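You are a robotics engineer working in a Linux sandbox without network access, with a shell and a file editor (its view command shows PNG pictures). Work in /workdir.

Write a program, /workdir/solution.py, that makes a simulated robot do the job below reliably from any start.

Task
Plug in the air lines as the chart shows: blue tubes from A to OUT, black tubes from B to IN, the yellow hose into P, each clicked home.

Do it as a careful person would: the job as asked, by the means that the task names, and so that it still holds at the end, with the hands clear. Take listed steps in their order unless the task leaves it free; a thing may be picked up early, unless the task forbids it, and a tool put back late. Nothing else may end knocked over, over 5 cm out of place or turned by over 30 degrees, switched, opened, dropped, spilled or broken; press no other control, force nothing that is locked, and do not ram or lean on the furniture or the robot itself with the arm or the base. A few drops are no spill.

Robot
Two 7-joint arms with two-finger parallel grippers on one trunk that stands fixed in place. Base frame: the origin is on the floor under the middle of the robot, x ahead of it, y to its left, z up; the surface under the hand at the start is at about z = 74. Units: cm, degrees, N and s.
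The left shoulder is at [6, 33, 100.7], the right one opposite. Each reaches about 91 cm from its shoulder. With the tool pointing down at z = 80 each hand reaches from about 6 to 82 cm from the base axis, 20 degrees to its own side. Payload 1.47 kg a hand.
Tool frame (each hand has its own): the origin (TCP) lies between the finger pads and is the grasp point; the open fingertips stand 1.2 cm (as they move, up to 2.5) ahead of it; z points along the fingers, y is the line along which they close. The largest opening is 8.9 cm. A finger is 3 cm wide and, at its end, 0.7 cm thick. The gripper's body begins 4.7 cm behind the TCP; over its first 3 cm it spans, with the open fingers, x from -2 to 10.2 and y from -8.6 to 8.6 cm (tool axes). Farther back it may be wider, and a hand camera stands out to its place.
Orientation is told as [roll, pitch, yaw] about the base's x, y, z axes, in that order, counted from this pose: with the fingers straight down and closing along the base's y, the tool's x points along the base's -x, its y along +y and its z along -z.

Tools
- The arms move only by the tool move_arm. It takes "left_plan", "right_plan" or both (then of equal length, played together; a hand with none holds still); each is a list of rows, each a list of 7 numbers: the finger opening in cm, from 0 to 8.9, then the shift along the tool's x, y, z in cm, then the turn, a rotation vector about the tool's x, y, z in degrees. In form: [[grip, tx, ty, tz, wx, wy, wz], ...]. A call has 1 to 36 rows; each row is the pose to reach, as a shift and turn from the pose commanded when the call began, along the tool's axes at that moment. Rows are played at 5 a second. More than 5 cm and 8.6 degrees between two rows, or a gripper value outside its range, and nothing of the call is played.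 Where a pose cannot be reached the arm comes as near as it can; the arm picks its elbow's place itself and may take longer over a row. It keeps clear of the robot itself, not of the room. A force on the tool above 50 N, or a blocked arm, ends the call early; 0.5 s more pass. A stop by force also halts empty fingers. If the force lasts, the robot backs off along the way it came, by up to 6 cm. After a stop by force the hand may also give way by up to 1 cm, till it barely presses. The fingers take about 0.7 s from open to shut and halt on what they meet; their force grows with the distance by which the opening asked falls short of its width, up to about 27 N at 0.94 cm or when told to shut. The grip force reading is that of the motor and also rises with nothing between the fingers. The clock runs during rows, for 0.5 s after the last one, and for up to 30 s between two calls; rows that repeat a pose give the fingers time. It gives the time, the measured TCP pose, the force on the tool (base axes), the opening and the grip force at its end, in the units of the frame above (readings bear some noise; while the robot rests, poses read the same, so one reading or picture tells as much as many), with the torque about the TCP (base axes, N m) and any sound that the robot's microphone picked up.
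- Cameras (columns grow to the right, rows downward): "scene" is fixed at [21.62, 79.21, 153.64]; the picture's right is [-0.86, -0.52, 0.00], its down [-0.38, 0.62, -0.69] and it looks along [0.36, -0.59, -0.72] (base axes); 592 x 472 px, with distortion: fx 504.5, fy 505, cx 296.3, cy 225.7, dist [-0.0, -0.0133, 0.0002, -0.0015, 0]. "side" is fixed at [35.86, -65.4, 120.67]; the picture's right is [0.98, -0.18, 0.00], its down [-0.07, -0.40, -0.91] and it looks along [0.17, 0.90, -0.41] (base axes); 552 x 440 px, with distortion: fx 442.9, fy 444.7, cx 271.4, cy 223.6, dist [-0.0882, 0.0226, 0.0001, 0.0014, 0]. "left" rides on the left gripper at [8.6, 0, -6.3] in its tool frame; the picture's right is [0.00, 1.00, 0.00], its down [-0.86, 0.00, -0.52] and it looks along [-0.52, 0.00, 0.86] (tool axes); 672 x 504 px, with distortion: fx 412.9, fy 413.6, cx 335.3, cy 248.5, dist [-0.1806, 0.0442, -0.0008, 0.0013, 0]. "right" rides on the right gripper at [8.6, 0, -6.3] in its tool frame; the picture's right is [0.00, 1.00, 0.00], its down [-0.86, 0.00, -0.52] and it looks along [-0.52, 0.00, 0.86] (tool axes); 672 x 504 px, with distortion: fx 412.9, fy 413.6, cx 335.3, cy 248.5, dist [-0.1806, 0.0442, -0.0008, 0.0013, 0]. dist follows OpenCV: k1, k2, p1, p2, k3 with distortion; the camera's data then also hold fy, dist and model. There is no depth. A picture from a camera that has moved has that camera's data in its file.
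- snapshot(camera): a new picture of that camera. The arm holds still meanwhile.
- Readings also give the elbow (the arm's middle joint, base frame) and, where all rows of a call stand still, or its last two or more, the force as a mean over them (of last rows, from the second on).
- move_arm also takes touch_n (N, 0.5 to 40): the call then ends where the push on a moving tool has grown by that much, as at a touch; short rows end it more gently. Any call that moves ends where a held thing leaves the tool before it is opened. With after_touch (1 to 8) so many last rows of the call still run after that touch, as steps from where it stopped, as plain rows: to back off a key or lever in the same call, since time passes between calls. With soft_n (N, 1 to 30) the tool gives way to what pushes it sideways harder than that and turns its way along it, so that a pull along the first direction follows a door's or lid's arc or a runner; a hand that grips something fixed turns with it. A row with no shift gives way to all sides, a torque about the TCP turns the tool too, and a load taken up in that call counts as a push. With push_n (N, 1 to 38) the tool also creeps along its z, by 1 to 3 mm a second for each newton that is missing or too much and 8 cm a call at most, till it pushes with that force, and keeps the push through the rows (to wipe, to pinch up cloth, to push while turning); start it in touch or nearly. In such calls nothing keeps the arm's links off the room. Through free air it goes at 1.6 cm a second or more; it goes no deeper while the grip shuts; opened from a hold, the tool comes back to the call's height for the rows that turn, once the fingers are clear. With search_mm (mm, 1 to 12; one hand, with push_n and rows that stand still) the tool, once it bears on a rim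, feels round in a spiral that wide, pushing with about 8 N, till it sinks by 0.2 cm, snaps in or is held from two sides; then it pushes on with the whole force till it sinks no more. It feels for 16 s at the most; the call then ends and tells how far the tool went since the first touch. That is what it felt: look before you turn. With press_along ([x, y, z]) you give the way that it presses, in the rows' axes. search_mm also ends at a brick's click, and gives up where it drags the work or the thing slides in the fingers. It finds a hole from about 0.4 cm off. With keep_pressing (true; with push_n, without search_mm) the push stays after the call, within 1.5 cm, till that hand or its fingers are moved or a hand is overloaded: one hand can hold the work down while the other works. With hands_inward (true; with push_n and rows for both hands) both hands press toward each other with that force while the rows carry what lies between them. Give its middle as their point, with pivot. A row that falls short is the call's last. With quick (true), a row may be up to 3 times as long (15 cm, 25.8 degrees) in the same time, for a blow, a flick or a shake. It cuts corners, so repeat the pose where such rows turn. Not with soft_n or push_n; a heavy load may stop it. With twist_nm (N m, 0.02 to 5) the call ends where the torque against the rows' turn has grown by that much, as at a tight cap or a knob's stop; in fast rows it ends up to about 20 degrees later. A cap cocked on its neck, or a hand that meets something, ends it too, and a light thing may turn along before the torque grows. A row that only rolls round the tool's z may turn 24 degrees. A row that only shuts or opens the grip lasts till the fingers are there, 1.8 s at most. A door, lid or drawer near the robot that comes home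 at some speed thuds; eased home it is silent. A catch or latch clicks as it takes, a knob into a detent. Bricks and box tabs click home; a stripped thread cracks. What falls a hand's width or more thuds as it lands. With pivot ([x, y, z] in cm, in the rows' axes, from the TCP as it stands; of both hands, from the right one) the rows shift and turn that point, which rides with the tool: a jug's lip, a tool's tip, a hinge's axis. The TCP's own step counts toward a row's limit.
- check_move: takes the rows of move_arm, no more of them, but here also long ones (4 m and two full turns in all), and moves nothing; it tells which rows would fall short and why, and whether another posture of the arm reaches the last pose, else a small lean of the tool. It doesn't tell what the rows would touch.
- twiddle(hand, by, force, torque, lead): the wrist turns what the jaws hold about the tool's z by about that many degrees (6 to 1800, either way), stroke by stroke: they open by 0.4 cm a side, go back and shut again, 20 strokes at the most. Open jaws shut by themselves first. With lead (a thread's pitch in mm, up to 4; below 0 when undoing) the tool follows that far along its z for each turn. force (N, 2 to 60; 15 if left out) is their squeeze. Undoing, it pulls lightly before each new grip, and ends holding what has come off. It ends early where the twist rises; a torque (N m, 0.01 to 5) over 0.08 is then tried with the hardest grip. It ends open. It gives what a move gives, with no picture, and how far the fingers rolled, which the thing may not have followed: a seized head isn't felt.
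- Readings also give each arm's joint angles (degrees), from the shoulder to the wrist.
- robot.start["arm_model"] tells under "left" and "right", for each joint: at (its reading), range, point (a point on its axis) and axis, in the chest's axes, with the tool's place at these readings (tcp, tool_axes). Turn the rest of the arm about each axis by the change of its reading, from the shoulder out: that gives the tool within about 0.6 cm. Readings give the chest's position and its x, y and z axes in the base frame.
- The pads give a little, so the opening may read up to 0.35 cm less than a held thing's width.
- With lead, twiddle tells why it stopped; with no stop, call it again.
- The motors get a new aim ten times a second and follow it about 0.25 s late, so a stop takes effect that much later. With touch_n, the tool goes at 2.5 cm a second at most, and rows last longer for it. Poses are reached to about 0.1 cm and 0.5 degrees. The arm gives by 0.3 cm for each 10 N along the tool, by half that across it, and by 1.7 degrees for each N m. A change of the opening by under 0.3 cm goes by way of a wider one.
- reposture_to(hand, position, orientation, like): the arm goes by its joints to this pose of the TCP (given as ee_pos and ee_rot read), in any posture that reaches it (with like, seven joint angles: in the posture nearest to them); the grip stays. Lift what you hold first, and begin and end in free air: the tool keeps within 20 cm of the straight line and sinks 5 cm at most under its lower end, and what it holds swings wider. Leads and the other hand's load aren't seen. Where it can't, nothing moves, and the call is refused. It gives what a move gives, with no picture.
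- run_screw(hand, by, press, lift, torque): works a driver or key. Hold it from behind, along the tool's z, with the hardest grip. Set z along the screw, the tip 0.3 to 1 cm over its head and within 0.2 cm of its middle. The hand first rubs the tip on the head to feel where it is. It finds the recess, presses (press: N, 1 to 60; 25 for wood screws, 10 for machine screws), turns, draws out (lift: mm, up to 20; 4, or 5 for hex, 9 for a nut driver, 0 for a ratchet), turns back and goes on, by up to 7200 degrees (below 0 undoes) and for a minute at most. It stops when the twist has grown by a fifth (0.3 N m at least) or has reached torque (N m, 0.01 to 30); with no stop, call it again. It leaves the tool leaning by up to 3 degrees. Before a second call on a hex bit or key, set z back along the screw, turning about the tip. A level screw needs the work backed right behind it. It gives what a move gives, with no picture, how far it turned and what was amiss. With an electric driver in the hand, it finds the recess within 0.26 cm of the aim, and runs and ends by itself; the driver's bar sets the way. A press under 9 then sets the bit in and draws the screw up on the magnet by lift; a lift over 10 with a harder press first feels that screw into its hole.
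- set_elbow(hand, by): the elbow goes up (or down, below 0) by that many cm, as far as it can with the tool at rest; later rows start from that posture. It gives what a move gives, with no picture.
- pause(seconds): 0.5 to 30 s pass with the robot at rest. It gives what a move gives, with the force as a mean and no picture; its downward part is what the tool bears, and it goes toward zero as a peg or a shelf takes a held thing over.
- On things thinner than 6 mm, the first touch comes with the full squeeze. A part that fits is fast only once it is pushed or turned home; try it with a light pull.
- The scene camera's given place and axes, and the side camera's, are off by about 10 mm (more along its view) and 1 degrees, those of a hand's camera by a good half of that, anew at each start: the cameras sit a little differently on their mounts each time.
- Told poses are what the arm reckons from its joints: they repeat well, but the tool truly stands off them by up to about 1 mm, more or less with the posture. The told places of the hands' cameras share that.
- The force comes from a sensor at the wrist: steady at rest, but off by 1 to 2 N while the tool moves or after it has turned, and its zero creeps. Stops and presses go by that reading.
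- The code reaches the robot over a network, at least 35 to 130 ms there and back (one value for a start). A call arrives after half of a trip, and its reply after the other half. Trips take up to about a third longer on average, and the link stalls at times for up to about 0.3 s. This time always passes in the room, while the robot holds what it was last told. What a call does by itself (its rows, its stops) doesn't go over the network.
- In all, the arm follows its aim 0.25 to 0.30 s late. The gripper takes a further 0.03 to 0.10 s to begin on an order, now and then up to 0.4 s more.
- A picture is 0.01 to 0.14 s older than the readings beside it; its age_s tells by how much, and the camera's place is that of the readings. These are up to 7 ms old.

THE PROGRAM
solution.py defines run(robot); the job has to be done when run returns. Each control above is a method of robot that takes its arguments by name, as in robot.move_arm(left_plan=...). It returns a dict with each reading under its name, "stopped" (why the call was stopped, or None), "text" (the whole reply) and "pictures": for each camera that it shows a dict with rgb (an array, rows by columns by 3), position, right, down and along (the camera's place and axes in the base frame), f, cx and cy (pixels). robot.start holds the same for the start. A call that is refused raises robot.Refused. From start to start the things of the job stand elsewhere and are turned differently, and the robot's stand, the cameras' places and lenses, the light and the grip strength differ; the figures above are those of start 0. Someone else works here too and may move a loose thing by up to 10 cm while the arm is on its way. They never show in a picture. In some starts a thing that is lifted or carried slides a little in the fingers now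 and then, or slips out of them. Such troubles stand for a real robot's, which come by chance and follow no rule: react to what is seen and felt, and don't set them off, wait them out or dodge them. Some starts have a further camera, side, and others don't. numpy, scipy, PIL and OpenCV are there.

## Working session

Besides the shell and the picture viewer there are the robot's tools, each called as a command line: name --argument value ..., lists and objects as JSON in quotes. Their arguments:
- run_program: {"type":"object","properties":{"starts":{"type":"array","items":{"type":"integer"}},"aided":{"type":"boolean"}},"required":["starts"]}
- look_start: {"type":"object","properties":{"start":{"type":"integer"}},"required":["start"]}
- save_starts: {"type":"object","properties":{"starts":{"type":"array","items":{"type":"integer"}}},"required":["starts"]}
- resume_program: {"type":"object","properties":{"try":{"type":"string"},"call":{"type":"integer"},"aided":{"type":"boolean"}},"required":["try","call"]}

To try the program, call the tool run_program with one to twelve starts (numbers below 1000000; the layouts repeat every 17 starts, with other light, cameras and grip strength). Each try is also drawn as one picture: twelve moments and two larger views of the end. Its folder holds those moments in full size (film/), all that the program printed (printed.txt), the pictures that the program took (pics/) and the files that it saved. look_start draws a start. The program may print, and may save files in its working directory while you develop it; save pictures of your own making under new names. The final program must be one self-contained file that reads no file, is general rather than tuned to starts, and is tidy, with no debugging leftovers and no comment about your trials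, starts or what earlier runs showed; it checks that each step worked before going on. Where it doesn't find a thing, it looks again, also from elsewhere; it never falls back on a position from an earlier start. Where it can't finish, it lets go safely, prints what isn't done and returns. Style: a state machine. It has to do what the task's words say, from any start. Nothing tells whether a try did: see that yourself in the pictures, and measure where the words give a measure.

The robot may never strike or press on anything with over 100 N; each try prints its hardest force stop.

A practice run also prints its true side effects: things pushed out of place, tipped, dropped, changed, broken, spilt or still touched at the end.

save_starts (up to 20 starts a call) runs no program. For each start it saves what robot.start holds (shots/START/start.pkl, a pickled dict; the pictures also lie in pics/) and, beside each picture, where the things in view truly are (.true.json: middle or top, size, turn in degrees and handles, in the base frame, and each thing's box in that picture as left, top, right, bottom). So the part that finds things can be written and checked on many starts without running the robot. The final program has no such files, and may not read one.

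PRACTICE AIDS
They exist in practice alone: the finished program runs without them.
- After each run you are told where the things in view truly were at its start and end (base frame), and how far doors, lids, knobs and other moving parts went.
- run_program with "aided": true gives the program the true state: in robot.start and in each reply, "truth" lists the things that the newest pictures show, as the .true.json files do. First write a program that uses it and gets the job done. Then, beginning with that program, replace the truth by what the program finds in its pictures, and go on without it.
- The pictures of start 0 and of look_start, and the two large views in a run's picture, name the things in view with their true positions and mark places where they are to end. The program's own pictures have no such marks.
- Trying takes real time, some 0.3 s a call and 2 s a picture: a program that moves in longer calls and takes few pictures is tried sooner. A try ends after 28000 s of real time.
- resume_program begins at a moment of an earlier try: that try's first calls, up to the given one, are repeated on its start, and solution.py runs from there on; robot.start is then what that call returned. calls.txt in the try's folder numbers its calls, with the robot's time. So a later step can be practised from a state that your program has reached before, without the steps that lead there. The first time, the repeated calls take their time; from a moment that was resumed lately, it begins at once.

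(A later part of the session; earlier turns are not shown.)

```bash
cd /workdir && ls && wc -l src/* && cat src/a_head.py
```

```text
__pycache__
cal1.py
cal2.py
dev2.py
devlib.py
e1.py
e2.py
e3.py
e4.py
e5.py
geo.py
lay.py
lg.py
mk.sh
mont.py
o1.py
pics
pr.py
runs
shots
show.py
solution.py
src
start0
t_bench.py
t_crop.py
t_feat.py
t_hand.py
t_plug.py
view
x1.py
x2.py
  219 src/a_head.py
  149 src/b_plugs.py
  157 src/c_hand.py
  108 src/d_plan.py
   22 src/dev.py
   26 src/dev_run.py
  330 src/e_job.py
 1011 total
"""Plug in the air lines of a pneumatic bench as its chart shows.

Lengths are in cm, angles in degrees and forces in N.  Most work is done in the bench frame:
its origin is on the table under the mouth of port P, x points into the ports and z up.
"""
import itertools
from dataclasses import dataclass, replace
from enum import Enum, auto

import cv2
import numpy as np
from scipy import ndimage
from scipy.optimize import least_squares
from scipy.spatial import cKDTree
from scipy.spatial.transform import Rotation

# The equipment, in the bench frame.
NOMINAL_TABLE_Z = 74.0
PORT_HEIGHT = 5.8
PORT_Y = {"pusher OUT": 33.0, "pusher IN": 21.0, "1B": 9.8, "1A": 5.0, "P": 0.0,
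          "2B": -5.0, "2A": -9.8, "lifter OUT": -21.0, "lifter IN": -33.0}
PORT_MOUTHS = np.array([[0.0, y, PORT_HEIGHT] for y in PORT_Y.values()])
AIR_OUTLET = np.array([1.8, -42.5])
TABLE_FRONT, TABLE_SIDE = -36.0, 64.0
# Boxes that reach back from a front face: (front x, right y, left y, bottom z, top z).
BLOCKS = [(0.9, -47.0, 37.0, 0.0, 0.5), (2.2, -12.3, 12.3, 0.0, 9.6), (3.2, -9.5, 9.5, 9.6, 13.0),
          (2.2, 19.2, 34.8, 0.0, 9.6), (2.2, -34.8, -19.2, 0.0, 9.6), (2.2, -46.0, -39.0, 0.0, 14.0),
          (11.0, -25.0, 25.0, 0.0, 36.0)]

# The lines of the chart, in the order of the task: colour, first port, last port.
LINES = [("blue", "2A", "lifter OUT"), ("blue", "1A", "pusher OUT"),
         ("black", "2B", "lifter IN"), ("black", "1B", "pusher IN"), ("yellow", None, "P")]
COLOURS = ("blue", "black", "yellow")
PLUG_RADIUS = {"blue": 0.75, "black": 0.75, "yellow": 0.87}
AXIS_HEIGHT = 0.75          # of a plug that lies on the table
BODY_GRIP, TUBE_GRIP = 1.05, -2.4           # where to hold, ahead of a plug's neck

# The robot.
SHOULDER = np.array([6.0, 33.0, 100.7])     # the left one, in the base frame
PARKING = np.array([30.0, 62.0, 103.0])     # for the left hand, in the base frame
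UPPER_ARM, FOREARM, WRIST_OFFSET, WRIST_LENGTH = 29.8, 35.1, 7.6, 24.7
TOOL_DOWN = np.diag([-1.0, 1.0, -1.0])
CAMERA_MOUNT = np.array([8.6, 0.0, -6.3])
WIDE_OPEN, NARROW_OPEN = 8.9, 2.6
FINGERTIP = 2.5             # ahead of the TCP, with the fingers nearly shut
GRIP_POINT = FINGERTIP - AXIS_HEIGHT        # where the axis of a plug taken off the table lies
TRAVEL_HEIGHT, HOVER_HEIGHT = 17.0, 12.5
PORT_APPROACH = -4.0        # x of the grip point, with the stem just short of the port
HANG_HEIGHT = 49.0          # of the grip point, with a tube hanging clear of the table
HANG_OFFSET = 11.0          # how far behind the grip point the tube's free end then hangs
SWING_ROWS = 6              # the period of a hanging tube, in rows


def heading(yaw):
    return np.array([np.cos(np.radians(yaw)), np.sin(np.radians(yaw))])


def wrap(angle):
    return (angle + 180.0) % 360.0 - 180.0


def ramp(values, low, high):
    return np.clip((values - low) / (high - low), 0.0, 1.0)


class Frame:
    """An upright frame, given by its origin and yaw in the base frame."""

    def __init__(self, origin=(0.0, 0.0, 0.0), yaw=0.0):
        self.origin = np.array(origin, float)
        self.yaw = yaw
        self.axes = Rotation.from_euler("z", yaw, degrees=True).as_matrix()

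    def to_base(self, points):
        return np.asarray(points) @ self.axes.T + self.origin

    def from_base(self, points):
        return (np.asarray(points) - self.origin) @ self.axes


class View:
    """A picture whose camera pose is corrected for its mounting error and put in a frame."""

    def __init__(self, picture, error=np.zeros(6), frame=Frame()):
        axes = np.array([picture["right"], picture["down"], picture["along"]], float).T
        self.rgb = picture["rgb"]
        self.centre = frame.from_base(picture["position"] + axes @ error[:3])
        self.axes = frame.axes.T @ axes @ Rotation.from_rotvec(error[3:]).as_matrix()
        self.focal = np.array([picture["f"], picture.get("fy", picture["f"])])
        self.middle = np.array([picture["cx"], picture["cy"]])
        self.dist = np.array(picture.get("dist", np.zeros(5)), float)

    def project(self, points):
        """Pixels of the points; those far outside the field of view get a large negative one."""
        local = (np.asarray(points) - self.centre) @ self.axes
        depth = np.maximum(local[..., 2], 1e-3)
        x, y = local[..., 0] / depth, local[..., 1] / depth
        r2 = x * x + y * y
        k1, k2, p1, p2, k3 = self.dist
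        radial = 1 + r2 * (k1 + r2 * (k2 + r2 * k3))
        bent = np.stack([x * radial + 2 * p1 * x * y + p2 * (r2 + 2 * x * x),
                         y * radial + 2 * p2 * x * y + p1 * (r2 + 2 * y * y)], -1)
        return np.where((r2 < 2.0)[..., None], bent * self.focal + self.middle, -1000.0)

    def back_project(self, pixels, height):
        """Where the pixels' rays meet the level plane at that height."""
        matrix = np.array([[self.focal[0], 0, self.middle[0]], [0, self.focal[1], self.middle[1]], [0, 0, 1]])
        flat = cv2.undistortPoints(np.array(pixels, float).reshape(-1, 1, 2), matrix, self.dist)[:, 0]
        rays = np.c_[flat, np.ones(len(flat))] @ self.axes.T
        return self.centre + rays * ((height - self.centre[2]) / rays[:, 2:])

    def sample(self, points):
        """Colours at a 2-D array of points, and whether each is in the picture."""
        pixels = self.project(points).astype(np.float32)
        rows, columns = self.rgb.shape[:2]
        inside = ((pixels >= 1) & (pixels <= [columns - 2, rows - 2])).all(-1)
        return cv2.remap(self.rgb, pixels, None, cv2.INTER_LINEAR).astype(np.float32), inside


# ---------------------------------------------------------------------------------------------
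# Finding the ports

def port_holes(rgb):
    """Pixel centres of the dark holes inside blue rings."""
    image = rgb.astype(np.float32)
    smooth = cv2.GaussianBlur(image, (0, 0), 0.7) + 4
    blueness = np.log(smooth[..., 2] / smooth[..., 0])
    cast = np.median(blueness)
    blue = blueness - cast > 0.62
    excess = image[..., 2] - image[..., 0] * np.exp(cast)
    discs, _ = ndimage.label(ndimage.binary_fill_holes(blue))
    centres = []
    for index, (rows, columns) in enumerate(ndimage.find_objects(discs), 1):
        if min(rows.start, columns.start) < 1 or rows.stop >= rgb.shape[0] or columns.stop >= rgb.shape[1]:
            continue
        disc = discs[rows, columns] == index
        hole = disc & ~blue[rows, columns]
        if hole.sum() < 4 or not 0.03 < hole.sum() / disc.sum() < 0.5 or disc.mean() < 0.5:
            continue
        hole = ndimage.binary_dilation(hole, np.ones((3, 3)), iterations=2 if hole.sum() > 60 else 1)
        patch = excess[rows, columns]
        ring = patch[disc & ~hole]
        if len(ring):
            weight = np.clip(1 - patch / (0.75 * np.median(ring)), 0, 0.66) * hole
            if weight.any():
                row, column = ndimage.center_of_mass(weight)
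                centres.append((columns.start + column, rows.start + row))
    return np.array(centres).reshape(-1, 2)


def guess_bench(pictures):
    """Match the row of ports to the rings in uncalibrated pictures; None if it is unclear."""
    height = NOMINAL_TABLE_Z + PORT_HEIGHT
    rings = [View(picture).back_project(holes, height)[:, :2]
             for picture in pictures for holes in [port_holes(picture["rgb"])] if len(holes)]
    if not rings:
        return None
    rings = np.concatenate(rings)
    guesses = []
    for ring, port_y, yaw in itertools.product(rings, PORT_Y.values(), range(-30, 31, 2)):
        along = heading(yaw + 90)
        origin = ring - port_y * along
        ports = origin + PORT_MOUTHS[:, 1:2] * along
        misses = np.linalg.norm(ports[:, None] - rings, axis=2).min(1)
        guesses.append((np.exp(-(misses / 2.2) ** 2).sum(), origin, yaw))
    score, origin, yaw = max(guesses, key=lambda guess: guess[0])
    rival = max((s for s, o, _ in guesses if np.linalg.norm(o - origin) > 4.0), default=0.0)
    if score < 4.5 or score - rival < 0.8:
        return None
    return Frame((*origin, NOMINAL_TABLE_Z), yaw)


def match_holes(view, holes):
    """Pairs (port index, pixel) under the common shift that explains the most holes."""
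    expected = view.project(PORT_MOUTHS)
    offsets = holes[:, None] - expected
    reach = 1.3 * view.focal[0] / np.linalg.norm(PORT_MOUTHS - view.centre, axis=1)
    best = []
    for hole, port in zip(*np.nonzero(np.linalg.norm(offsets, axis=2) < 2.5 * reach)):
        close = np.linalg.norm(offsets - offsets[hole, port], axis=2) < reach
        merit = close.sum() - np.linalg.norm(offsets[hole, port]) / reach[port] / 3
        best.append((merit, [(p, holes[h]) for h, p in zip(*np.nonzero(close))]))
    return max(best, key=lambda option: option[0])[1] if best else []


def adjust_bundle(shots, bench, errors):
    """Fit the bench's pose and both hand cameras' mounting errors to the port holes.

    shots are (side, picture) pairs.  Returns the bench, the errors and, for each side, in how
    many pictures at least three holes agree with the fit.
    """
    sides = list(errors)
    seen = []
    for side, picture in shots:
        pairs = match_holes(View(picture, errors[side], bench), port_holes(picture["rgb"]))
        if len(pairs) >= 2:
            seen.append((sides.index(side), picture, [p for p, _ in pairs], np.array([h for _, h in pairs])))
    mount_spread = np.repeat([0.6, 0.012], 3)
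    pose_spread = np.repeat([0.04, 0.001], 3)

    def misses(x):
        ports = Frame(x[:3], x[3]).to_base(PORT_MOUTHS)
        mounts, wobbles = x[4:16].reshape(2, 6), x[16:].reshape(-1, 6)
        return [View(picture, mounts[hand] * mount_spread + wobble * pose_spread).project(ports[which]) - pixels
                for (hand, picture, which, pixels), wobble in zip(seen, wobbles)]

    def residuals(x):
        return np.concatenate([miss.ravel() / 0.2 for miss in misses(x)] + [x[4:]])

    x = np.concatenate([bench.origin, [bench.yaw], *(errors[side] / mount_spread for side in sides),
                        np.zeros(6 * len(seen))])
    for loss in ("soft_l1", "cauchy"):
        x = least_squares(residuals, x, loss=loss, f_scale=2.0, max_nfev=60).x
    good = {side: 0 for side in sides}
    for (hand, *_), miss in zip(seen, misses(x)):
        good[sides[hand]] += (np.linalg.norm(miss, axis=1) < 1.0).sum() >= 3
    return Frame(x[:3], x[3]), dict(zip(sides, x[4:16].reshape(2, 6) * mount_spread)), good
```

```bash
cd /workdir && cat src/b_plugs.py src/c_hand.py
```

```text
# ---------------------------------------------------------------------------------------------
# Finding the plugs

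@dataclass(frozen=True, eq=False)
class Plug:
    """A loose plug: where its collar meets its metal body, and the way its stem points."""
    colour: str
    neck: np.ndarray
    yaw: float
    score: float

    def at(self, ahead):
        return self.neck + ahead * heading(self.yaw)

    def near(self, other, distance, turn):
        return (self.colour == other.colour and np.linalg.norm(self.neck - other.neck) < distance
                and abs(wrap(self.yaw - other.yaw)) < turn)


class TableMap:
    """One hand-camera picture, redrawn as seen from straight above the table."""

    CELL = 0.1

    def __init__(self, view, visible, middle, half_size):
        self.view = view
        self.corner = np.asarray(middle) - half_size
        cells = np.stack(np.meshgrid(*(np.arange(0, 2 * half, self.CELL) for half in half_size), indexing="ij"), -1)
        x, y = np.moveaxis(cells + self.corner, -1, 0)
        points = np.stack([x, y, np.full_like(x, AXIS_HEIGHT)], -1)
        colours, inside = view.sample(points)
        bare = (x > TABLE_FRONT) & (np.abs(y) < TABLE_SIDE) & ((x < 0.6) | (y > 39.0) & (x < 15.0))
        self.valid = inside & bare & visible(points)
        logs = np.log(colours + 6)
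        logs -= self.background(logs)
        red, green, blue = np.moveaxis(logs, -1, 0)
        self.light = cv2.GaussianBlur(logs.mean(-1), (0, 0), 0.6)
        bluish = ramp(blue - red, 0.2, 0.7)
        yellowish = ramp(red - blue, 0.3, 1.0)
        dark = ramp(-np.maximum(blue, green), 0.25, 0.6) * (1 - bluish) * (1 - yellowish)
        self.layers = {colour: cv2.morphologyEx(layer, cv2.MORPH_CLOSE, np.ones((3, 3))) * self.valid
                       for colour, layer in zip(COLOURS, (bluish, dark, yellowish))}
        self.tubes = np.minimum(sum(self.layers.values()), 1)

    def background(self, logs):
        """The bare table's shading: a wide median, with unseen parts filled from their nearest."""
        coarse, known = logs[::4, ::4], ndimage.binary_erosion(self.valid[::4, ::4])
        if not known.any():
            return logs
        nearest = ndimage.distance_transform_edt(~known, return_distances=False, return_indices=True)
        filled = np.where(known[..., None], coarse, self.spread(coarse, known)[tuple(nearest)])
        median = cv2.medianBlur(np.clip(filled * 45, 0, 255).astype(np.uint8), 15).astype(np.float32) / 45
        return cv2.resize(cv2.GaussianBlur(median, (0, 0), 1.5), logs.shape[1::-1])

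    @staticmethod
    def spread(image, known):
        weight = known.astype(np.float32)
        return cv2.GaussianBlur(image * weight[..., None], (0, 0), 5) / (cv2.GaussianBlur(weight, (0, 0), 5) + 1e-6)[..., None]

    def read(self, layer, necks, yaws, ahead, aside):
        """A layer's values on a grid (ahead x aside) laid over each of the given plug poses."""
        cos, sin = heading(np.asarray(yaws))[:, :, None, None]
        u, v = np.meshgrid(ahead, aside, indexing="ij")
        origin = (np.asarray(necks) - self.corner)[:, :, None, None]
        cells = np.array([origin[:, 0] + u * cos - v * sin, origin[:, 1] + u * sin + v * cos]) / self.CELL
        return ndimage.map_coordinates(layer, cells, order=1, output=np.float32)

    def collar_score(self, layer, necks, yaws):
        """High where a tube widens to a collar and the colour then ends."""
        tube = self.read(layer, necks, yaws, [-1.5, -1.1, -0.7], [-0.15, 0.0, 0.15]).max(2).min(1)
        collar = self.read(layer, necks, yaws, [-0.2], [-0.42, 0.0, 0.42])[:, 0]
        body = self.read(self.tubes, necks, yaws, [0.35, 0.8, 1.3, 1.9, 2.5], [-0.45, 0.0, 0.45])
        clear = (1 - body[:, :2].max(2).mean(1)) * (1 - body.mean(2).max(1))
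        return tube * (collar.mean(1) + collar.min(1)) / 2 * clear

    def body_score(self, necks, yaws):
        """High where straight edges run along both sides of the body and a bright stem follows."""
        strips = self.read(self.light, necks, yaws, np.linspace(0.5, 2.5, 7), np.linspace(-1.2, 1.2, 17))
        slopes = np.diff(strips, axis=2)
        edges = np.maximum(np.abs(slopes.mean(1)) - 0.5 * slopes.std(1), 0)
        sides = np.sqrt(edges[:, :8].sum(1) * edges[:, 8:].sum(1))
        stem = self.read(self.light, necks, yaws, [3.4, 3.7, 4.0], [-0.65, -0.2, 0.0, 0.2, 0.65])
        ridge = (stem[..., 1:4].max(2) - stem[..., ::4].max(2)).mean(1)
        return np.sqrt(sides / (sides + 0.4)) * (0.4 + 0.8 * np.maximum(ridge, 0) / (np.abs(ridge) + 0.08))

    def plugs(self):
        found = []
        for colour, layer in self.layers.items():
            rim = ndimage.binary_dilation(layer > 0.6, iterations=2) & (layer < 0.8)
            necks = np.argwhere(rim[::2, ::2]) * 2 * self.CELL + self.corner
            if not len(necks):
                continue
            yaws = np.arange(0, 360, 15)
            scores = np.array([self.collar_score(layer, necks, np.full(len(necks), yaw)) for yaw in yaws])
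            best = scores.max(0)
            while best.max() > 0.2:
                index = best.argmax()
                found.append(self.refine(colour, necks[index], yaws[scores[:, index].argmax()]))
                best[np.linalg.norm(necks - necks[index], axis=1) < 1.0] = 0
        return [plug for plug in found if plug.score > 0.2 and self.sees(plug)]

    def refine(self, colour, neck, yaw):
        for shift, turn in ((0.1, 6.0), (0.05, 1.5)):
            grid = np.array(list(itertools.product(range(-2, 3), range(-2, 3), range(-4, 5))))
            necks, yaws = neck + grid[:, :2] * shift, yaw + grid[:, 2] * turn
            scores = self.collar_score(self.layers[colour], necks, yaws) * self.body_score(necks, yaws)
            neck, yaw = necks[scores.argmax()], yaws[scores.argmax()]
        slant = (neck - self.view.centre[:2]) @ heading(yaw) / self.view.centre[2]
        return Plug(colour, neck - 0.65 * slant * heading(yaw), wrap(yaw), float(scores.max()))

    def covered(self):
        """Points of the table that tubes cover; thin shadows are left out."""
        solid = ndimage.binary_opening(self.tubes > 0.6, np.ones((4, 4)))
        return np.argwhere(solid[::2, ::2]) * 2 * self.CELL + self.corner

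    def sees(self, plug):
        seen = self.read(self.valid.astype(np.float32), [plug.neck], [plug.yaw], [-1.0, 0.3, 1.5, 2.5], [-0.4, 0.4])
        return seen.min() > 0.5


class Survey:
    """What lies on the table, merged from the maps of several pictures."""

    def __init__(self, maps, filled_ports):
        found = []
        for table in maps:
            seated = [table.view.project([-3.4, PORT_Y[port], PORT_HEIGHT]) for port in filled_ports]
            for plug in table.plugs():
                pixel = table.view.project([*plug.neck, AXIS_HEIGHT])
                if abs(plug.yaw) > 45 or all(np.linalg.norm(pixel - other) > 25 for other in seated):
                    found.append(plug)
        bodies = []
        for plug in sorted(found, key=lambda plug: -plug.score):
            if not any(plug.near(other, 2.0, 180) for other in bodies):
                bodies.append(plug)
        self.plugs = [plug for plug in bodies if plug.score > 0.3]
        points = [table.covered() for table in maps] + [[AIR_OUTLET]]
        points += [[plug.at(ahead) + aside * heading(plug.yaw + 90)
                    for ahead in np.arange(0, 4.5, 0.4) for aside in (-0.6, 0.6)] for plug in self.plugs]
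        self.clutter = cKDTree(np.concatenate(points))

    def of_colour(self, colour):
        return [plug for plug in self.plugs if plug.colour == colour]

    def room(self, points):
        """The least distance from these points to anything that lies on the table."""
        return self.clutter.query(points)[0].min()


# ---------------------------------------------------------------------------------------------
# Moving a hand

class Setback(Exception):
    """A step did not work; the job looks afresh and goes on."""


def pose_at(place, height, yaw, tilt=0.0, roll=0.0):
    """A hand's pose: its grip point, its yaw, and how far its fingers lean ahead and to the left."""
    return np.array([place[0], place[1], height, yaw, tilt, roll], float)


def tool_axes(pose):
    return Rotation.from_euler("ZXY", [pose[3], pose[5], -pose[4]], degrees=True).as_matrix() @ TOOL_DOWN


def tool_centre(pose):
    return pose[:3] - GRIP_POINT * tool_axes(pose)[:, 2]


def raised(pose, height):
    return np.r_[pose[:2], max(pose[2], height), pose[3:]]


class Hand:
    """One arm with its gripper and camera, commanded in the bench frame."""

    def __init__(self, robot, side):
        self.robot, self.side = robot, side
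        self.sign = 1 if side == "left" else -1
        self.reply = robot.start
        self.frame = Frame()
        self.camera_error = np.zeros(6)
        self.opening = WIDE_OPEN
        self.carrying = False

    def reading(self, name):
        return self.reply[f"{self.side}_{name}"]

    @property
    def pose(self):
        axes = self.frame.axes.T @ Rotation.from_euler("xyz", self.reading("ee_rot"), degrees=True).as_matrix()
        yaw, roll, pitch = Rotation.from_matrix(axes).as_euler("ZXY", degrees=True)
        grip = self.frame.from_base(self.reading("ee_pos")) - GRIP_POINT * axes[:, 2]
        roughly = self.bearing(grip) + self.sign * (self.reading("joint angles")[6] + 180.0)
        return np.r_[grip, roughly + wrap(yaw - roughly), -pitch, roll]

    @property
    def force(self):
        return np.array(self.reply.get(f"{self.side}_mean force", self.reading("force"))) @ self.frame.axes

    @property
    def shoulder(self):
        return self.frame.from_base(SHOULDER * [1, self.sign, 1])

    def bearing(self, place):
        x, y = place[:2] - self.shoulder[:2]
        return np.degrees(np.arctan2(y, x))

    def unwrapped(self, place, yaw):
        """The yaw as the wrist reaches it; it turns only one way from the arm's own direction."""
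        middle = self.bearing(place) + self.sign * 150.0
        return middle + wrap(yaw - middle)

    def reaches(self, pose, margin=1.5):
        """Whether the arm is long enough, and the elbow can swing out as far as the wrist needs."""
        axes = tool_axes(pose)
        span = (tool_centre(pose) - WRIST_LENGTH * axes[:, 2] - self.shoulder) @ axes
        across = np.hypot(span[0], span[1])
        if np.hypot(span[2], across - WRIST_OFFSET) > UPPER_ARM + FOREARM - margin:
            return False
        turn = self.sign * (pose[3] - self.bearing(pose))
        turn += wrap(-self.sign * np.degrees(np.arctan2(span[1], -span[0])) - turn)
        far, length = np.linalg.norm(span), FOREARM + WRIST_OFFSET
        swing = np.degrees(np.arccos(np.clip((length ** 2 + far ** 2 - UPPER_ARM ** 2) / (2 * length * far), -1, 1)))
        return 13.0 - swing < turn < 335.0

    def leaning(self, place, height, yaw, tilts=range(-40, 41, 5)):
        """That pose, leaning by as little as brings it within easy reach."""
        leans = sorted(itertools.product(tilts, range(-40, 41, 5)), key=lambda lean: np.hypot(*lean))
        poses = [pose_at(place, height, yaw, *lean) for lean in leans if np.hypot(*lean) <= 40]
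        return next((pose for pose in poses if self.reaches(pose, margin=3.5)), poses[0])

    def play(self, rows, **options):
        """Play rows; returns why they were stopped, if they were."""
        plan = [[float(value) for value in (self.opening, *row)] for row in rows]
        self.reply = self.robot.move_arm(**{f"{self.side}_plan": plan}, **options)
        if self.carrying and self.reading("gripper_width") < 0.25:
            self.carrying = False
            raise Setback(f"the {self.side} hand lost its hold")
        return self.reply["stopped"]

    def move(self, *targets, step=4.0, gently=False):
        """Go through the poses.  Gentle moves are shaped so that a hanging tube does not swing."""
        poses, last = [], self.pose
        for target in targets:
            change = target - last
            count = int(np.ceil(max(np.linalg.norm(change[:3]) / step, np.linalg.norm(change[3:]) / 7.0, 1)))
            poses += [last + change * (i + 1) / count for i in range(count)]
            last = target
        while poses:
            start = self.pose
            count = min(len(poses), 30)
            while np.abs(poses[count - 1][3:] - start[3:]).sum() > 170:
                count -= 1
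            part, poses = np.array(poses[:count]), poses[count:]
            if gently:
                padded = np.vstack([[start] * (SWING_ROWS - 1), part, [part[-1]] * (SWING_ROWS - 1)])
                part = np.array([padded[i:i + SWING_ROWS].mean(0) for i in range(count + SWING_ROWS - 1)])
            axes, centre = tool_axes(start), tool_centre(start)
            stopped = self.play([[*(tool_centre(pose) - centre) @ axes,
                                  *Rotation.from_matrix(axes.T @ tool_axes(pose)).as_rotvec(degrees=True)]
                                 for pose in part])
            miss = self.pose - part[-1]
            if stopped or np.linalg.norm(miss[:3]) > 1.5 or np.linalg.norm(miss[3:]) > 6.0:
                raise Setback(f"the {self.side} arm did not get there ({stopped or 'out of reach'})")

    def shift(self, vector, step=1.0, hold=0, **options):
        """Shift the tool by a vector in the bench's axes; returns why it stopped, if it did."""
        count = max(int(np.ceil(np.linalg.norm(vector) / step)), 1)
        local = np.asarray(vector, float) @ tool_axes(self.pose)
        return self.play([[*(local * min((i + 1) / count, 1)), 0, 0, 0] for i in range(count + hold)], **options)

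    def grip(self, opening):
        self.opening, self.carrying = opening, False
        self.shift([0, 0, 0], hold=2)

    def travel(self, target):
        """Go to a pose with empty fingers, passing above everything on the bench."""
        self.move(raised(self.pose, TRAVEL_HEIGHT), raised(target, TRAVEL_HEIGHT), target)

    def park(self):
        place = self.frame.from_base(PARKING * [1, self.sign, 1])
        if np.linalg.norm(self.pose[:3] - place) > 3.0:
            self.travel(pose_at(place, place[2], self.sign * 70.0 - self.frame.yaw))

    def picture(self):
        return self.robot.snapshot(camera=self.side)["pictures"][self.side]

    def map_table(self, middle, half_size):
        view = View(self.picture(), self.camera_error, self.frame)
        axes, half_gap = tool_axes(self.pose), self.reading("gripper_width") / 2
        eye = (view.centre - tool_centre(self.pose)) @ axes

        def visible(points):
            rays = points - view.centre
            seen = np.linalg.norm(rays[..., :2], axis=-1) < -1.25 * rays[..., 2]
            rays = rays @ axes
            for face in (1.7, 0.0, -1.7):
                hit = eye + rays * ((face - eye[0]) / np.minimum(rays[..., :1], -1e-6))
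                aside, behind = np.abs(hit[..., 1]) - half_gap, FINGERTIP + 0.3 - hit[..., 2]
                seen &= (behind < 0) | (aside < -0.4) | (aside > 1.4 + 0.6 * behind)
            return seen

        return TableMap(view, visible, middle, np.array(half_size, float))
```

```bash
cd /workdir && cat src/d_plan.py src/e_job.py
```

```text
# ---------------------------------------------------------------------------------------------
# Choosing grips and places

def hand_outline():
    """Points on the narrowly opened hand, in tool axes from the grip point."""
    linkage = [(2.0, 0.0), (2.5, 1.0), (2.5, 2.5), (2.5, 4.0), (3.3, 4.7), (4.4, 5.45), (5.5, 6.2),
               (6.5, 6.9), (6.5, 7.6), (5.9, 9.0)]
    points = [(x, side * y, up) for y, up in linkage for x in (-1.7, 0, 1.7) for side in (-1, 1)]
    points += itertools.product((-2.9, 0, 3.4), np.linspace(-5.4, 5.4, 5), (7.2, 9.0, 12.0))
    points += itertools.product((7.5, 11.0), (-2.5, 0, 2.5), (8.8, 11.0))
    return np.array(points) * [1, 1, -1] + [0, 0, AXIS_HEIGHT]


HAND_OUTLINE = hand_outline()


def clear_of_bench(pose, filled_ports, margin=0.35):
    """Whether the hand can come down along its fingers to that pose without meeting the bench."""
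    boxes = np.array(BLOCKS + [(-7.0 if port in filled_ports else 0.0, y - 1.1, y + 1.1, 4.7, 6.9)
                               for port, y in PORT_Y.items()])
    outline = np.concatenate([HAND_OUTLINE - [0, 0, back] for back in np.arange(0.0, 8.0, 1.5)])
    x, y, z = (pose[:3] + outline @ tool_axes(pose).T).T[..., None]
    front, right, left, bottom, top = boxes.T
    return not ((x > front - margin) & (y > right - margin) & (y < left + margin)
                & (z > bottom - margin) & (z < top + margin)).any()


def backed_off(pose, distance):
    return np.r_[pose[:3] - distance * tool_axes(pose)[:, 2], pose[3:]]


def finger_prints(place, yaw):
    """The middle lines of the two open fingertips on the table."""
    return np.array([place + ahead * heading(yaw) + aside * heading(yaw + 90)
                     for ahead in np.linspace(-1.5, 1.5, 7) for aside in (-1.65, 1.65)])


@dataclass(frozen=True, eq=False)
class Grip:
    """A way to hold a plug.  Only a true grip, upright and on the body, is fit for plugging in."""
    hand: Hand
    plug: Plug
    ahead: float = BODY_GRIP
    turn: float = 0.0
    roll: float = 0.0

    @property
    def true(self):
        return self.ahead == BODY_GRIP and self.turn == 0 and self.roll == 0

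    def pose(self, plug=None):
        """The hand's pose with a fingertip on the table, for this plug or one that lies elsewhere."""
        plug = plug or self.plug
        place = plug.at(self.ahead)
        pose = pose_at(place, AXIS_HEIGHT, self.hand.unwrapped(place, plug.yaw + self.turn), 0.0, self.roll)
        roll = np.radians(abs(self.roll))
        return backed_off(pose, (2.0 * np.sin(roll) - AXIS_HEIGHT * (1 - np.cos(roll))) / np.cos(roll))

    def possible(self, filled_ports, plug=None):
        pose = self.pose(plug)
        return (self.hand.reaches(pose) and self.hand.reaches(backed_off(pose, HOVER_HEIGHT))
                and clear_of_bench(pose, filled_ports))

    def room(self, survey):
        return survey.room(finger_prints(self.plug.at(self.ahead), self.plug.yaw))


def port_pose(hand, port):
    """The pose that lines a held plug up in front of the port, or None if it is out of reach."""
    pose = hand.leaning((PORT_APPROACH, PORT_Y[port]), PORT_HEIGHT, 0.0, tilts=[0])
    return pose if abs(pose[5]) <= 25 and hand.reaches(pose + [2.5, 0, 0, 0, 0, 0]) else None


def free_spot(survey, plug, wish, allowed):
    """Where to lay a plug: near the wished-for neck and yaw, with room for the fingers."""
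    options = []
    for offset in itertools.product(np.arange(-12.0, 12.1, 1.5), repeat=2):
        spot = replace(plug, neck=wish[:2] + offset, yaw=wish[2])
        if TABLE_FRONT + 5 < spot.neck[0] and abs(spot.neck[1]) < TABLE_SIDE - 8:
            room = survey.room([spot.at(ahead) for ahead in (-1.0, 1.0, 3.0)])
            options.append((np.linalg.norm(offset) - 5.0 * min(room, 4.5), spot))
    return next((spot for _, spot in sorted(options, key=lambda option: option[0]) if allowed(spot)), None)


def hanging_pose(hand, landing, port, height):
    """The pose from which the free end of a held tube hangs over the landing place."""
    towards = np.degrees(np.arctan2(PORT_Y[port] - landing[1], PORT_APPROACH - landing[0]))
    yaw = max(towards, hand.bearing(landing) - 15.0, 0.0)
    return hand.leaning(landing + HANG_OFFSET * heading(yaw), height, yaw)


def landing_place(survey, hand, colour, first, last):
    """Where the free end should come down while the held end goes to the first port."""
    anchor = np.array([PORT_APPROACH, PORT_Y[first]])
    side = np.sign(PORT_Y[last] - PORT_Y[first])
    options = []
    for distance, angle in itertools.product((29.0, 32.0, 35.0), range(5, 76, 5)):
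        way = heading(180.0 - side * angle)
        landing = anchor + distance * way
        if landing[0] < TABLE_FRONT + 5.5:
            continue
        room = survey.room([landing - 1.0 * way, landing - 4.0 * way])
        twin = min([np.linalg.norm(plug.neck - landing) for plug in survey.of_colour(colour)] + [10.0])
        lean = np.hypot(*hanging_pose(hand, landing, first, HANG_HEIGHT)[4:])
        options.append((min(room, 7.0) + 0.2 * twin + 0.15 * distance - 0.03 * abs(angle - 45) - 0.04 * lean, landing))
    return max(options, key=lambda option: option[0])[1]


# ---------------------------------------------------------------------------------------------
# The job

class State(Enum):
    FIND_BENCH = auto()
    CALIBRATE = auto()
    SURVEY = auto()
    CHOOSE = auto()
    PICK = auto()
    PUT_DOWN = auto()
    LAY_OUT = auto()
    CARRY = auto()
    INSERT = auto()
    RECOVER = auto()
    FINISH = auto()
    DONE = auto()


class Job:
    """The state machine: each state is a method that returns the next state."""

    MAX_STEPS = 220
    MAX_SETBACKS = 20

    def __init__(self, robot):
        self.robot = robot
        self.left, self.right = Hand(robot, "left"), Hand(robot, "right")
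        self.hands = (self.left, self.right)
        self.hand = self.left       # the one at work; the other is parked
        self.filled = set()         # ports whose plugs have clicked home
        self.table = None           # the newest Survey
        self.looks = 0              # surveys in a row that showed nothing to take
        self.grip = None            # how the plug in hand is held
        self.grip_depth = 0.0       # how far its axis lies ahead of the grip point
        self.port = None            # where it is to go ...
        self.spot = None            # ... or where it is to be laid down
        self.free_end = None        # where the other end of a half-plugged line should lie
        self.bystanders = []        # plugs that lay on the table while that line was in the air
        self.tried = []             # grips that were used to shift a plug
        self.setbacks = 0

    def run(self):
        state = State.FIND_BENCH
        for _ in range(self.MAX_STEPS):
            try:
                state = getattr(self, state.name.lower())()
            except (Setback, self.robot.Refused) as trouble:
                print(f"{state.name.lower()}: {trouble}")
                self.setbacks += 1
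                state = State.RECOVER if self.setbacks <= self.MAX_SETBACKS else State.DONE
            if state is State.DONE:
                break
        missing = [port for port in PORT_Y if port not in self.filled]
        print(f"Not plugged in: {', '.join(missing)}." if missing else "All air lines are plugged in.")

    def use(self, hand):
        if hand is not self.hand:
            self.hand.park()
        self.hand = hand
        return hand

    def set_bench(self, bench):
        for hand in self.hands:
            hand.frame = bench

    @property
    def line(self):
        return next((line for line in LINES if line[2] not in self.filled), None)

    # --- Finding the bench

    def find_bench(self):
        bench = guess_bench([self.robot.start["pictures"][hand.side] for hand in self.hands])
        self.set_bench(Frame((0.0, 0.0, NOMINAL_TABLE_Z)))
        self.right.park()
        for x in (40.0, 30.0, 50.0):
            pictures = []
            for y in (25.0, 5.0, 40.0, -10.0):
                if bench is None:
                    self.left.travel(self.left.leaning((x, y), 28.0, 0.0, tilts=[15]))
                    pictures.append(self.left.picture())
                    bench = guess_bench(pictures)
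        if bench is None:
            print("The ports were not found.")
            return State.FINISH
        self.set_bench(bench)
        return State.CALIBRATE

    def calibrate(self):
        """Picture the ports from several sides, to fix the bench and the cameras' mounting."""
        shots = []
        for hand, middle in ((self.right, -16.0), (self.left, 10.0)):
            self.use(hand)
            for aside, distance, yaw, tilt, roll in ((2, 29, 0, 8, 0), (-1, 27, -8, 32, 0),
                                                     (4, 27, 35, 20, 0), (-6, 24, 10, 15, -18)):
                pose = pose_at((0, 0), 0, hand.sign * yaw, tilt, hand.sign * roll)
                sight = [0, 0, GRIP_POINT] - CAMERA_MOUNT - distance * np.array([-0.43, 0.0, 0.9])
                pose[:3] = [0.0, middle + hand.sign * aside, PORT_HEIGHT] + tool_axes(pose) @ sight
                hand.travel(pose)
                shots.append((hand.side, hand.picture()))
        bench, errors = self.left.frame, {hand.side: hand.camera_error for hand in self.hands}
        for _ in range(2):
            bench, errors, good = adjust_bundle(shots, bench, errors)
        self.set_bench(bench)
        for hand in self.hands:
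            hand.camera_error = errors[hand.side]
        return State.SURVEY

    # --- Looking and choosing

    def look_from(self, hand, eye, height, yaw):
        hand.opening = WIDE_OPEN
        hand.travel(hand.leaning(eye + CAMERA_MOUNT[0] * heading(yaw), height, yaw))
        return hand.map_table((-15.0, eye[1] + 15.0 * heading(yaw)[1]), (22.0, 33.0))

    def survey(self):
        if self.line is None:
            return State.FINISH
        if self.free_end is not None and not self.looks:
            hand = self.use(self.right if PORT_Y[self.line[2]] < 0 else self.left)
            yaw = hand.sign * 90.0
            maps = [self.look_from(hand, self.free_end - 11.0 * heading(yaw), 24.0, yaw)]
        else:
            views = [((-34.0, -22.0), 35.0, 0.0), ((-34.0, 6.0), 35.0, 0.0), ((-17.0, 27.0), 31.0, 90.0)]
            if self.looks:
                views += [((-17.0, 40.0), 24.0, 90.0), ((-2.0, 20.0), 28.0, 180.0), ((-17.0, -20.0), 28.0, 90.0)]
            maps = [self.look_from(self.use(self.left), np.array(eye), height, yaw) for eye, height, yaw in views]
        self.table = Survey(maps, self.filled)
        return State.CHOOSE

    def choose(self):
        colour, first, last = self.line
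        self.spot = None
        if first is None or first in self.filled:
            self.port, plugs = last, self.line_end(colour)
        else:
            if self.tidy_up():
                return State.PICK
            self.port, plugs = first, self.table.of_colour(colour)
        hands = [hand for hand in self.hands if port_pose(hand, self.port) is not None]
        if self.port == first:
            hands = [self.left]
        grips = [Grip(hand, plug) for hand in hands for plug in plugs]
        grips = [grip for grip in grips if grip.possible(self.filled) and grip.room(self.table) > 0.55]
        if grips:
            self.grip = min(grips, key=lambda grip: self.repeats(grip) + abs(grip.pose()[3]) / 100 - grip.plug.score)
            return State.PICK
        if self.plan_shift(plugs, lambda plug: np.r_[min(plug.neck[0], -11.0), plug.neck[1], plug.yaw], hands):
            return State.PICK
        self.looks += 1
        if self.looks <= 2:
            return State.SURVEY
        print(f"No {colour} plug can be taken for port {self.port}.")
        return State.FINISH

    def line_end(self, colour):
        """The free plug of the half-plugged line, as a list of one or none."""
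        plugs = self.table.of_colour(colour)
        if self.free_end is None:
            return plugs
        plugs = [plug for plug in plugs if not any(plug.near(other, 1.5, 15) for other in self.bystanders)]
        plugs.sort(key=lambda plug: np.linalg.norm(plug.at(3.0) - self.free_end))
        return [plug for plug in plugs[:1] if self.looks or np.linalg.norm(plug.at(3.0) - self.free_end) < 9.0]

    def tidy_up(self):
        """Plan to move a plug that is needed later from where the next loops will lie."""
        yellow = [plug for plug in self.table.of_colour("yellow") if plug.neck[0] > -20.0]
        if "2B" not in self.filled and self.plan_shift(yellow, lambda plug: np.array([-25.0, -32.0, 15.0]), self.hands):
            return True
        black = [plug for plug in self.table.of_colour("black")
                 if 20 < plug.yaw < 160 and plug.neck[0] > -21.0 and plug.neck[1] < 37.0]
        return "1A" not in self.filled and self.plan_shift(black, lambda plug: np.array([-12.0, 46.0, 90.0]), [self.left])

    def repeats(self, grip):
        return sum(grip.ahead == other.ahead and grip.plug.near(other.plug, 4.0, 60) for other in self.tried)

    def plan_shift(self, plugs, wish, takers):
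        """Plan to lay one of the plugs where one of the takers can get a true grip on it."""
        def cost(grip):
            return (4.0 * max(0.7 - grip.room(self.table), 0) + abs(grip.roll) / 12 + grip.turn / 400
                    + 1.2 * (grip.ahead != BODY_GRIP) + 1.5 * self.repeats(grip) + 0.3 * (grip.hand is not self.hand))

        grips = [Grip(hand, plug, ahead, turn, roll) for hand in self.hands for plug in plugs for turn in (0, 180)
                 for ahead, roll in [(TUBE_GRIP, 0)] + [(BODY_GRIP, roll) for roll in (0, 8, -8, 16, -16, 24, -24)]]
        for grip in sorted(grips, key=cost):
            if self.repeats(grip) >= 3 or not grip.possible(self.filled):
                continue
            spot = free_spot(self.table, grip.plug, wish(grip.plug), lambda spot: (
                not spot.near(grip.plug, 4.0, 180) and grip.possible(self.filled, spot)
                and abs(grip.pose(spot)[3] - grip.pose()[3]) < 180
                and any(Grip(hand, spot).possible(self.filled) for hand in takers)))
            if spot is not None:
                self.grip, self.spot = grip, spot
                return True
        return False

    # --- Handling a plug

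    def pick(self):
        hand = self.use(self.grip.hand)
        hand.opening = NARROW_OPEN
        hand.travel(backed_off(self.grip.pose(), HOVER_HEIGHT))
        close_up = Survey([hand.map_table(self.grip.plug.at(1.0), (9.0, 9.0))], self.filled)
        plug = next((plug for plug in close_up.plugs if plug.near(self.grip.plug, 2.0, 25)), None)
        if plug is None:
            self.tried.append(self.grip)
            raise Setback(f"the {self.grip.plug.colour} plug is no longer where it was seen")
        self.grip = replace(self.grip, plug=plug)
        self.looks = 0
        pose = self.grip.pose()
        hand.move(backed_off(pose, 2.5), step=2.5)
        hand.move(backed_off(pose, 1.0), step=0.75)
        hand.shift(1.6 * tool_axes(pose)[:, 2], step=0.25, touch_n=3.0)
        hand.grip(0.0)
        width = hand.reading("gripper_width")
        self.grip_depth = hand.pose[2] - PLUG_RADIUS[plug.colour]
        if self.spot is not None or width < 0.3:
            self.tried.append(self.grip)
        if width < 0.3:
            raise Setback(f"the fingers closed without the {plug.colour} plug")
        hand.carrying = True
        if self.spot is not None:
            return State.PUT_DOWN
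        if self.grip_depth > 0.3 or abs(width + 0.1 - 2 * PLUG_RADIUS[plug.colour]) > 0.25:
            self.tried.append(self.grip)
            raise Setback(f"the grip on the {plug.colour} plug is not true")
        return State.LAY_OUT if self.port == self.line[1] else State.CARRY

    def put_down(self):
        hand, goal = self.hand, self.grip.pose(self.spot)
        hand.move(backed_off(hand.pose, 3.0), backed_off(goal, 3.0), backed_off(goal, 1.0), step=2.0)
        self.let_go()
        if self.free_end is not None:
            self.free_end = self.spot.at(3.0)
        return State.SURVEY

    def let_go(self):
        """Lower the held plug till it touches, open the fingers and draw them back."""
        hand = self.hand
        hand.shift([0, 0, 0.2 - hand.pose[2]], step=0.3, touch_n=3.0)
        hand.grip(NARROW_OPEN)
        hand.move(backed_off(hand.pose, HOVER_HEIGHT), step=2.5)

    def lay_out(self):
        """Lift the tube till it hangs free, set its far end down in the open, and lay it to the port."""
        hand, (colour, first, last) = self.hand, self.line
        start, goal = hand.pose, port_pose(hand, first)
        landing = landing_place(self.table, hand, colour, first, last)
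        # Under a finished loop the tube is drawn out lengthways; otherwise it is peeled off the table.
        top = np.clip(start[:2] + (12.0 if self.filled else -26.0) * heading(start[3]), (-26.0, -12.0), (-14.0, 56.0))
        shares = (0.0, 0.8, 1.0, 1.0) if self.filled else (0.0, 0.15, 0.55, 1.0)
        hand.move(*(hand.leaning(start[:2] + share * (top - start[:2]), height, start[3])
                    for share, height in zip(shares, (3.0, 15.0, 32.0, HANG_HEIGHT))), step=3.0, gently=True)
        above = hanging_pose(hand, landing, first, HANG_HEIGHT)
        hand.move(above, step=3.0, gently=True)
        hand.move(*(hand.leaning(above[:2] + share * (goal[:2] - above[:2]), height, above[3] * (1 - share))
                    for share, height in ((0.0, 40.0), (0.35, 29.0), (0.75, 17.0))),
                  raised(goal, 10.0) - [1.5, 0, 0, 0, 0, 0], step=2.2, gently=True)
        self.landing = landing
        return State.INSERT

    def carry(self):
        hand = self.hand
        start, goal = hand.pose, port_pose(hand, self.port)
        hand.move(raised(start, 5.0), raised((start + goal) / 2, 12.0) - [3.0, 0, 0, 0, 0, 0],
                  raised(goal, 10.0) - [1.5, 0, 0, 0, 0, 0], step=2.5, gently=True)
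        return State.INSERT

    def insert(self):
        hand = self.hand
        goal = backed_off(port_pose(hand, self.port), self.grip_depth)
        for search_mm in (5, 8):
            hand.move(goal - [0.5, 0, 0, 0, 0, 0], step=1.5)
            hand.move(goal)
            hand.shift([0, 0, 0], hold=2, push_n=22.0, search_mm=search_mm,
                       press_along=[float(value) for value in tool_axes(goal)[0]])
            if self.seated():
                break
            hand.shift([PORT_APPROACH - 1.0 - hand.pose[0], 0, 0], step=0.5)
        else:
            raise Setback(f"the plug did not click into port {self.port}")
        self.filled.add(self.port)
        self.tried = []
        self.free_end = self.landing if self.port == self.line_of(self.port)[1] else None
        self.bystanders = self.table.plugs
        hand.grip(NARROW_OPEN + 0.3)
        hand.move(hand.pose + [-0.3, 0, 3.0, 0, 0, 0], hand.pose + [-5.0, 0, 11.0, 0, 0, 0], step=2.5)
        return State.SURVEY

    @staticmethod
    def line_of(port):
        return next(line for line in LINES if port in line)

    def seated(self):
        """Whether the plug has clicked, and holds against a light pull."""
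        hand = self.hand
        clicked = "snap" in str(hand.reply.get("heard", ""))
        if not clicked and hand.pose[0] < -2.5:
            return False
        hand.shift([-0.7, 0, 0], step=0.35, hold=2)
        holds = hand.force[0] > 5.0
        if holds:
            hand.shift([0.65, 0, 0], step=0.35)
        return holds

    # --- Ending a step that failed, and ending the job

    def recover(self):
        hand = self.hand
        if hand.carrying:
            pose = hand.pose
            place = np.array([min(pose[0], -13.0), pose[1]])
            hand.move(pose_at(place, pose[2], *pose[3:]), hand.leaning(place, 2.0, pose[3]), step=2.0)
            self.let_go()
            if self.free_end is not None:
                self.free_end = place
        else:
            hand.grip(NARROW_OPEN)
            hand.move(backed_off(hand.pose, 8.0))
        self.looks = max(self.looks, 1)
        return State.SURVEY

    def finish(self):
        for hand in self.hands:
            hand.park()
        return State.DONE


def run(robot):
    Job(robot).run()
```

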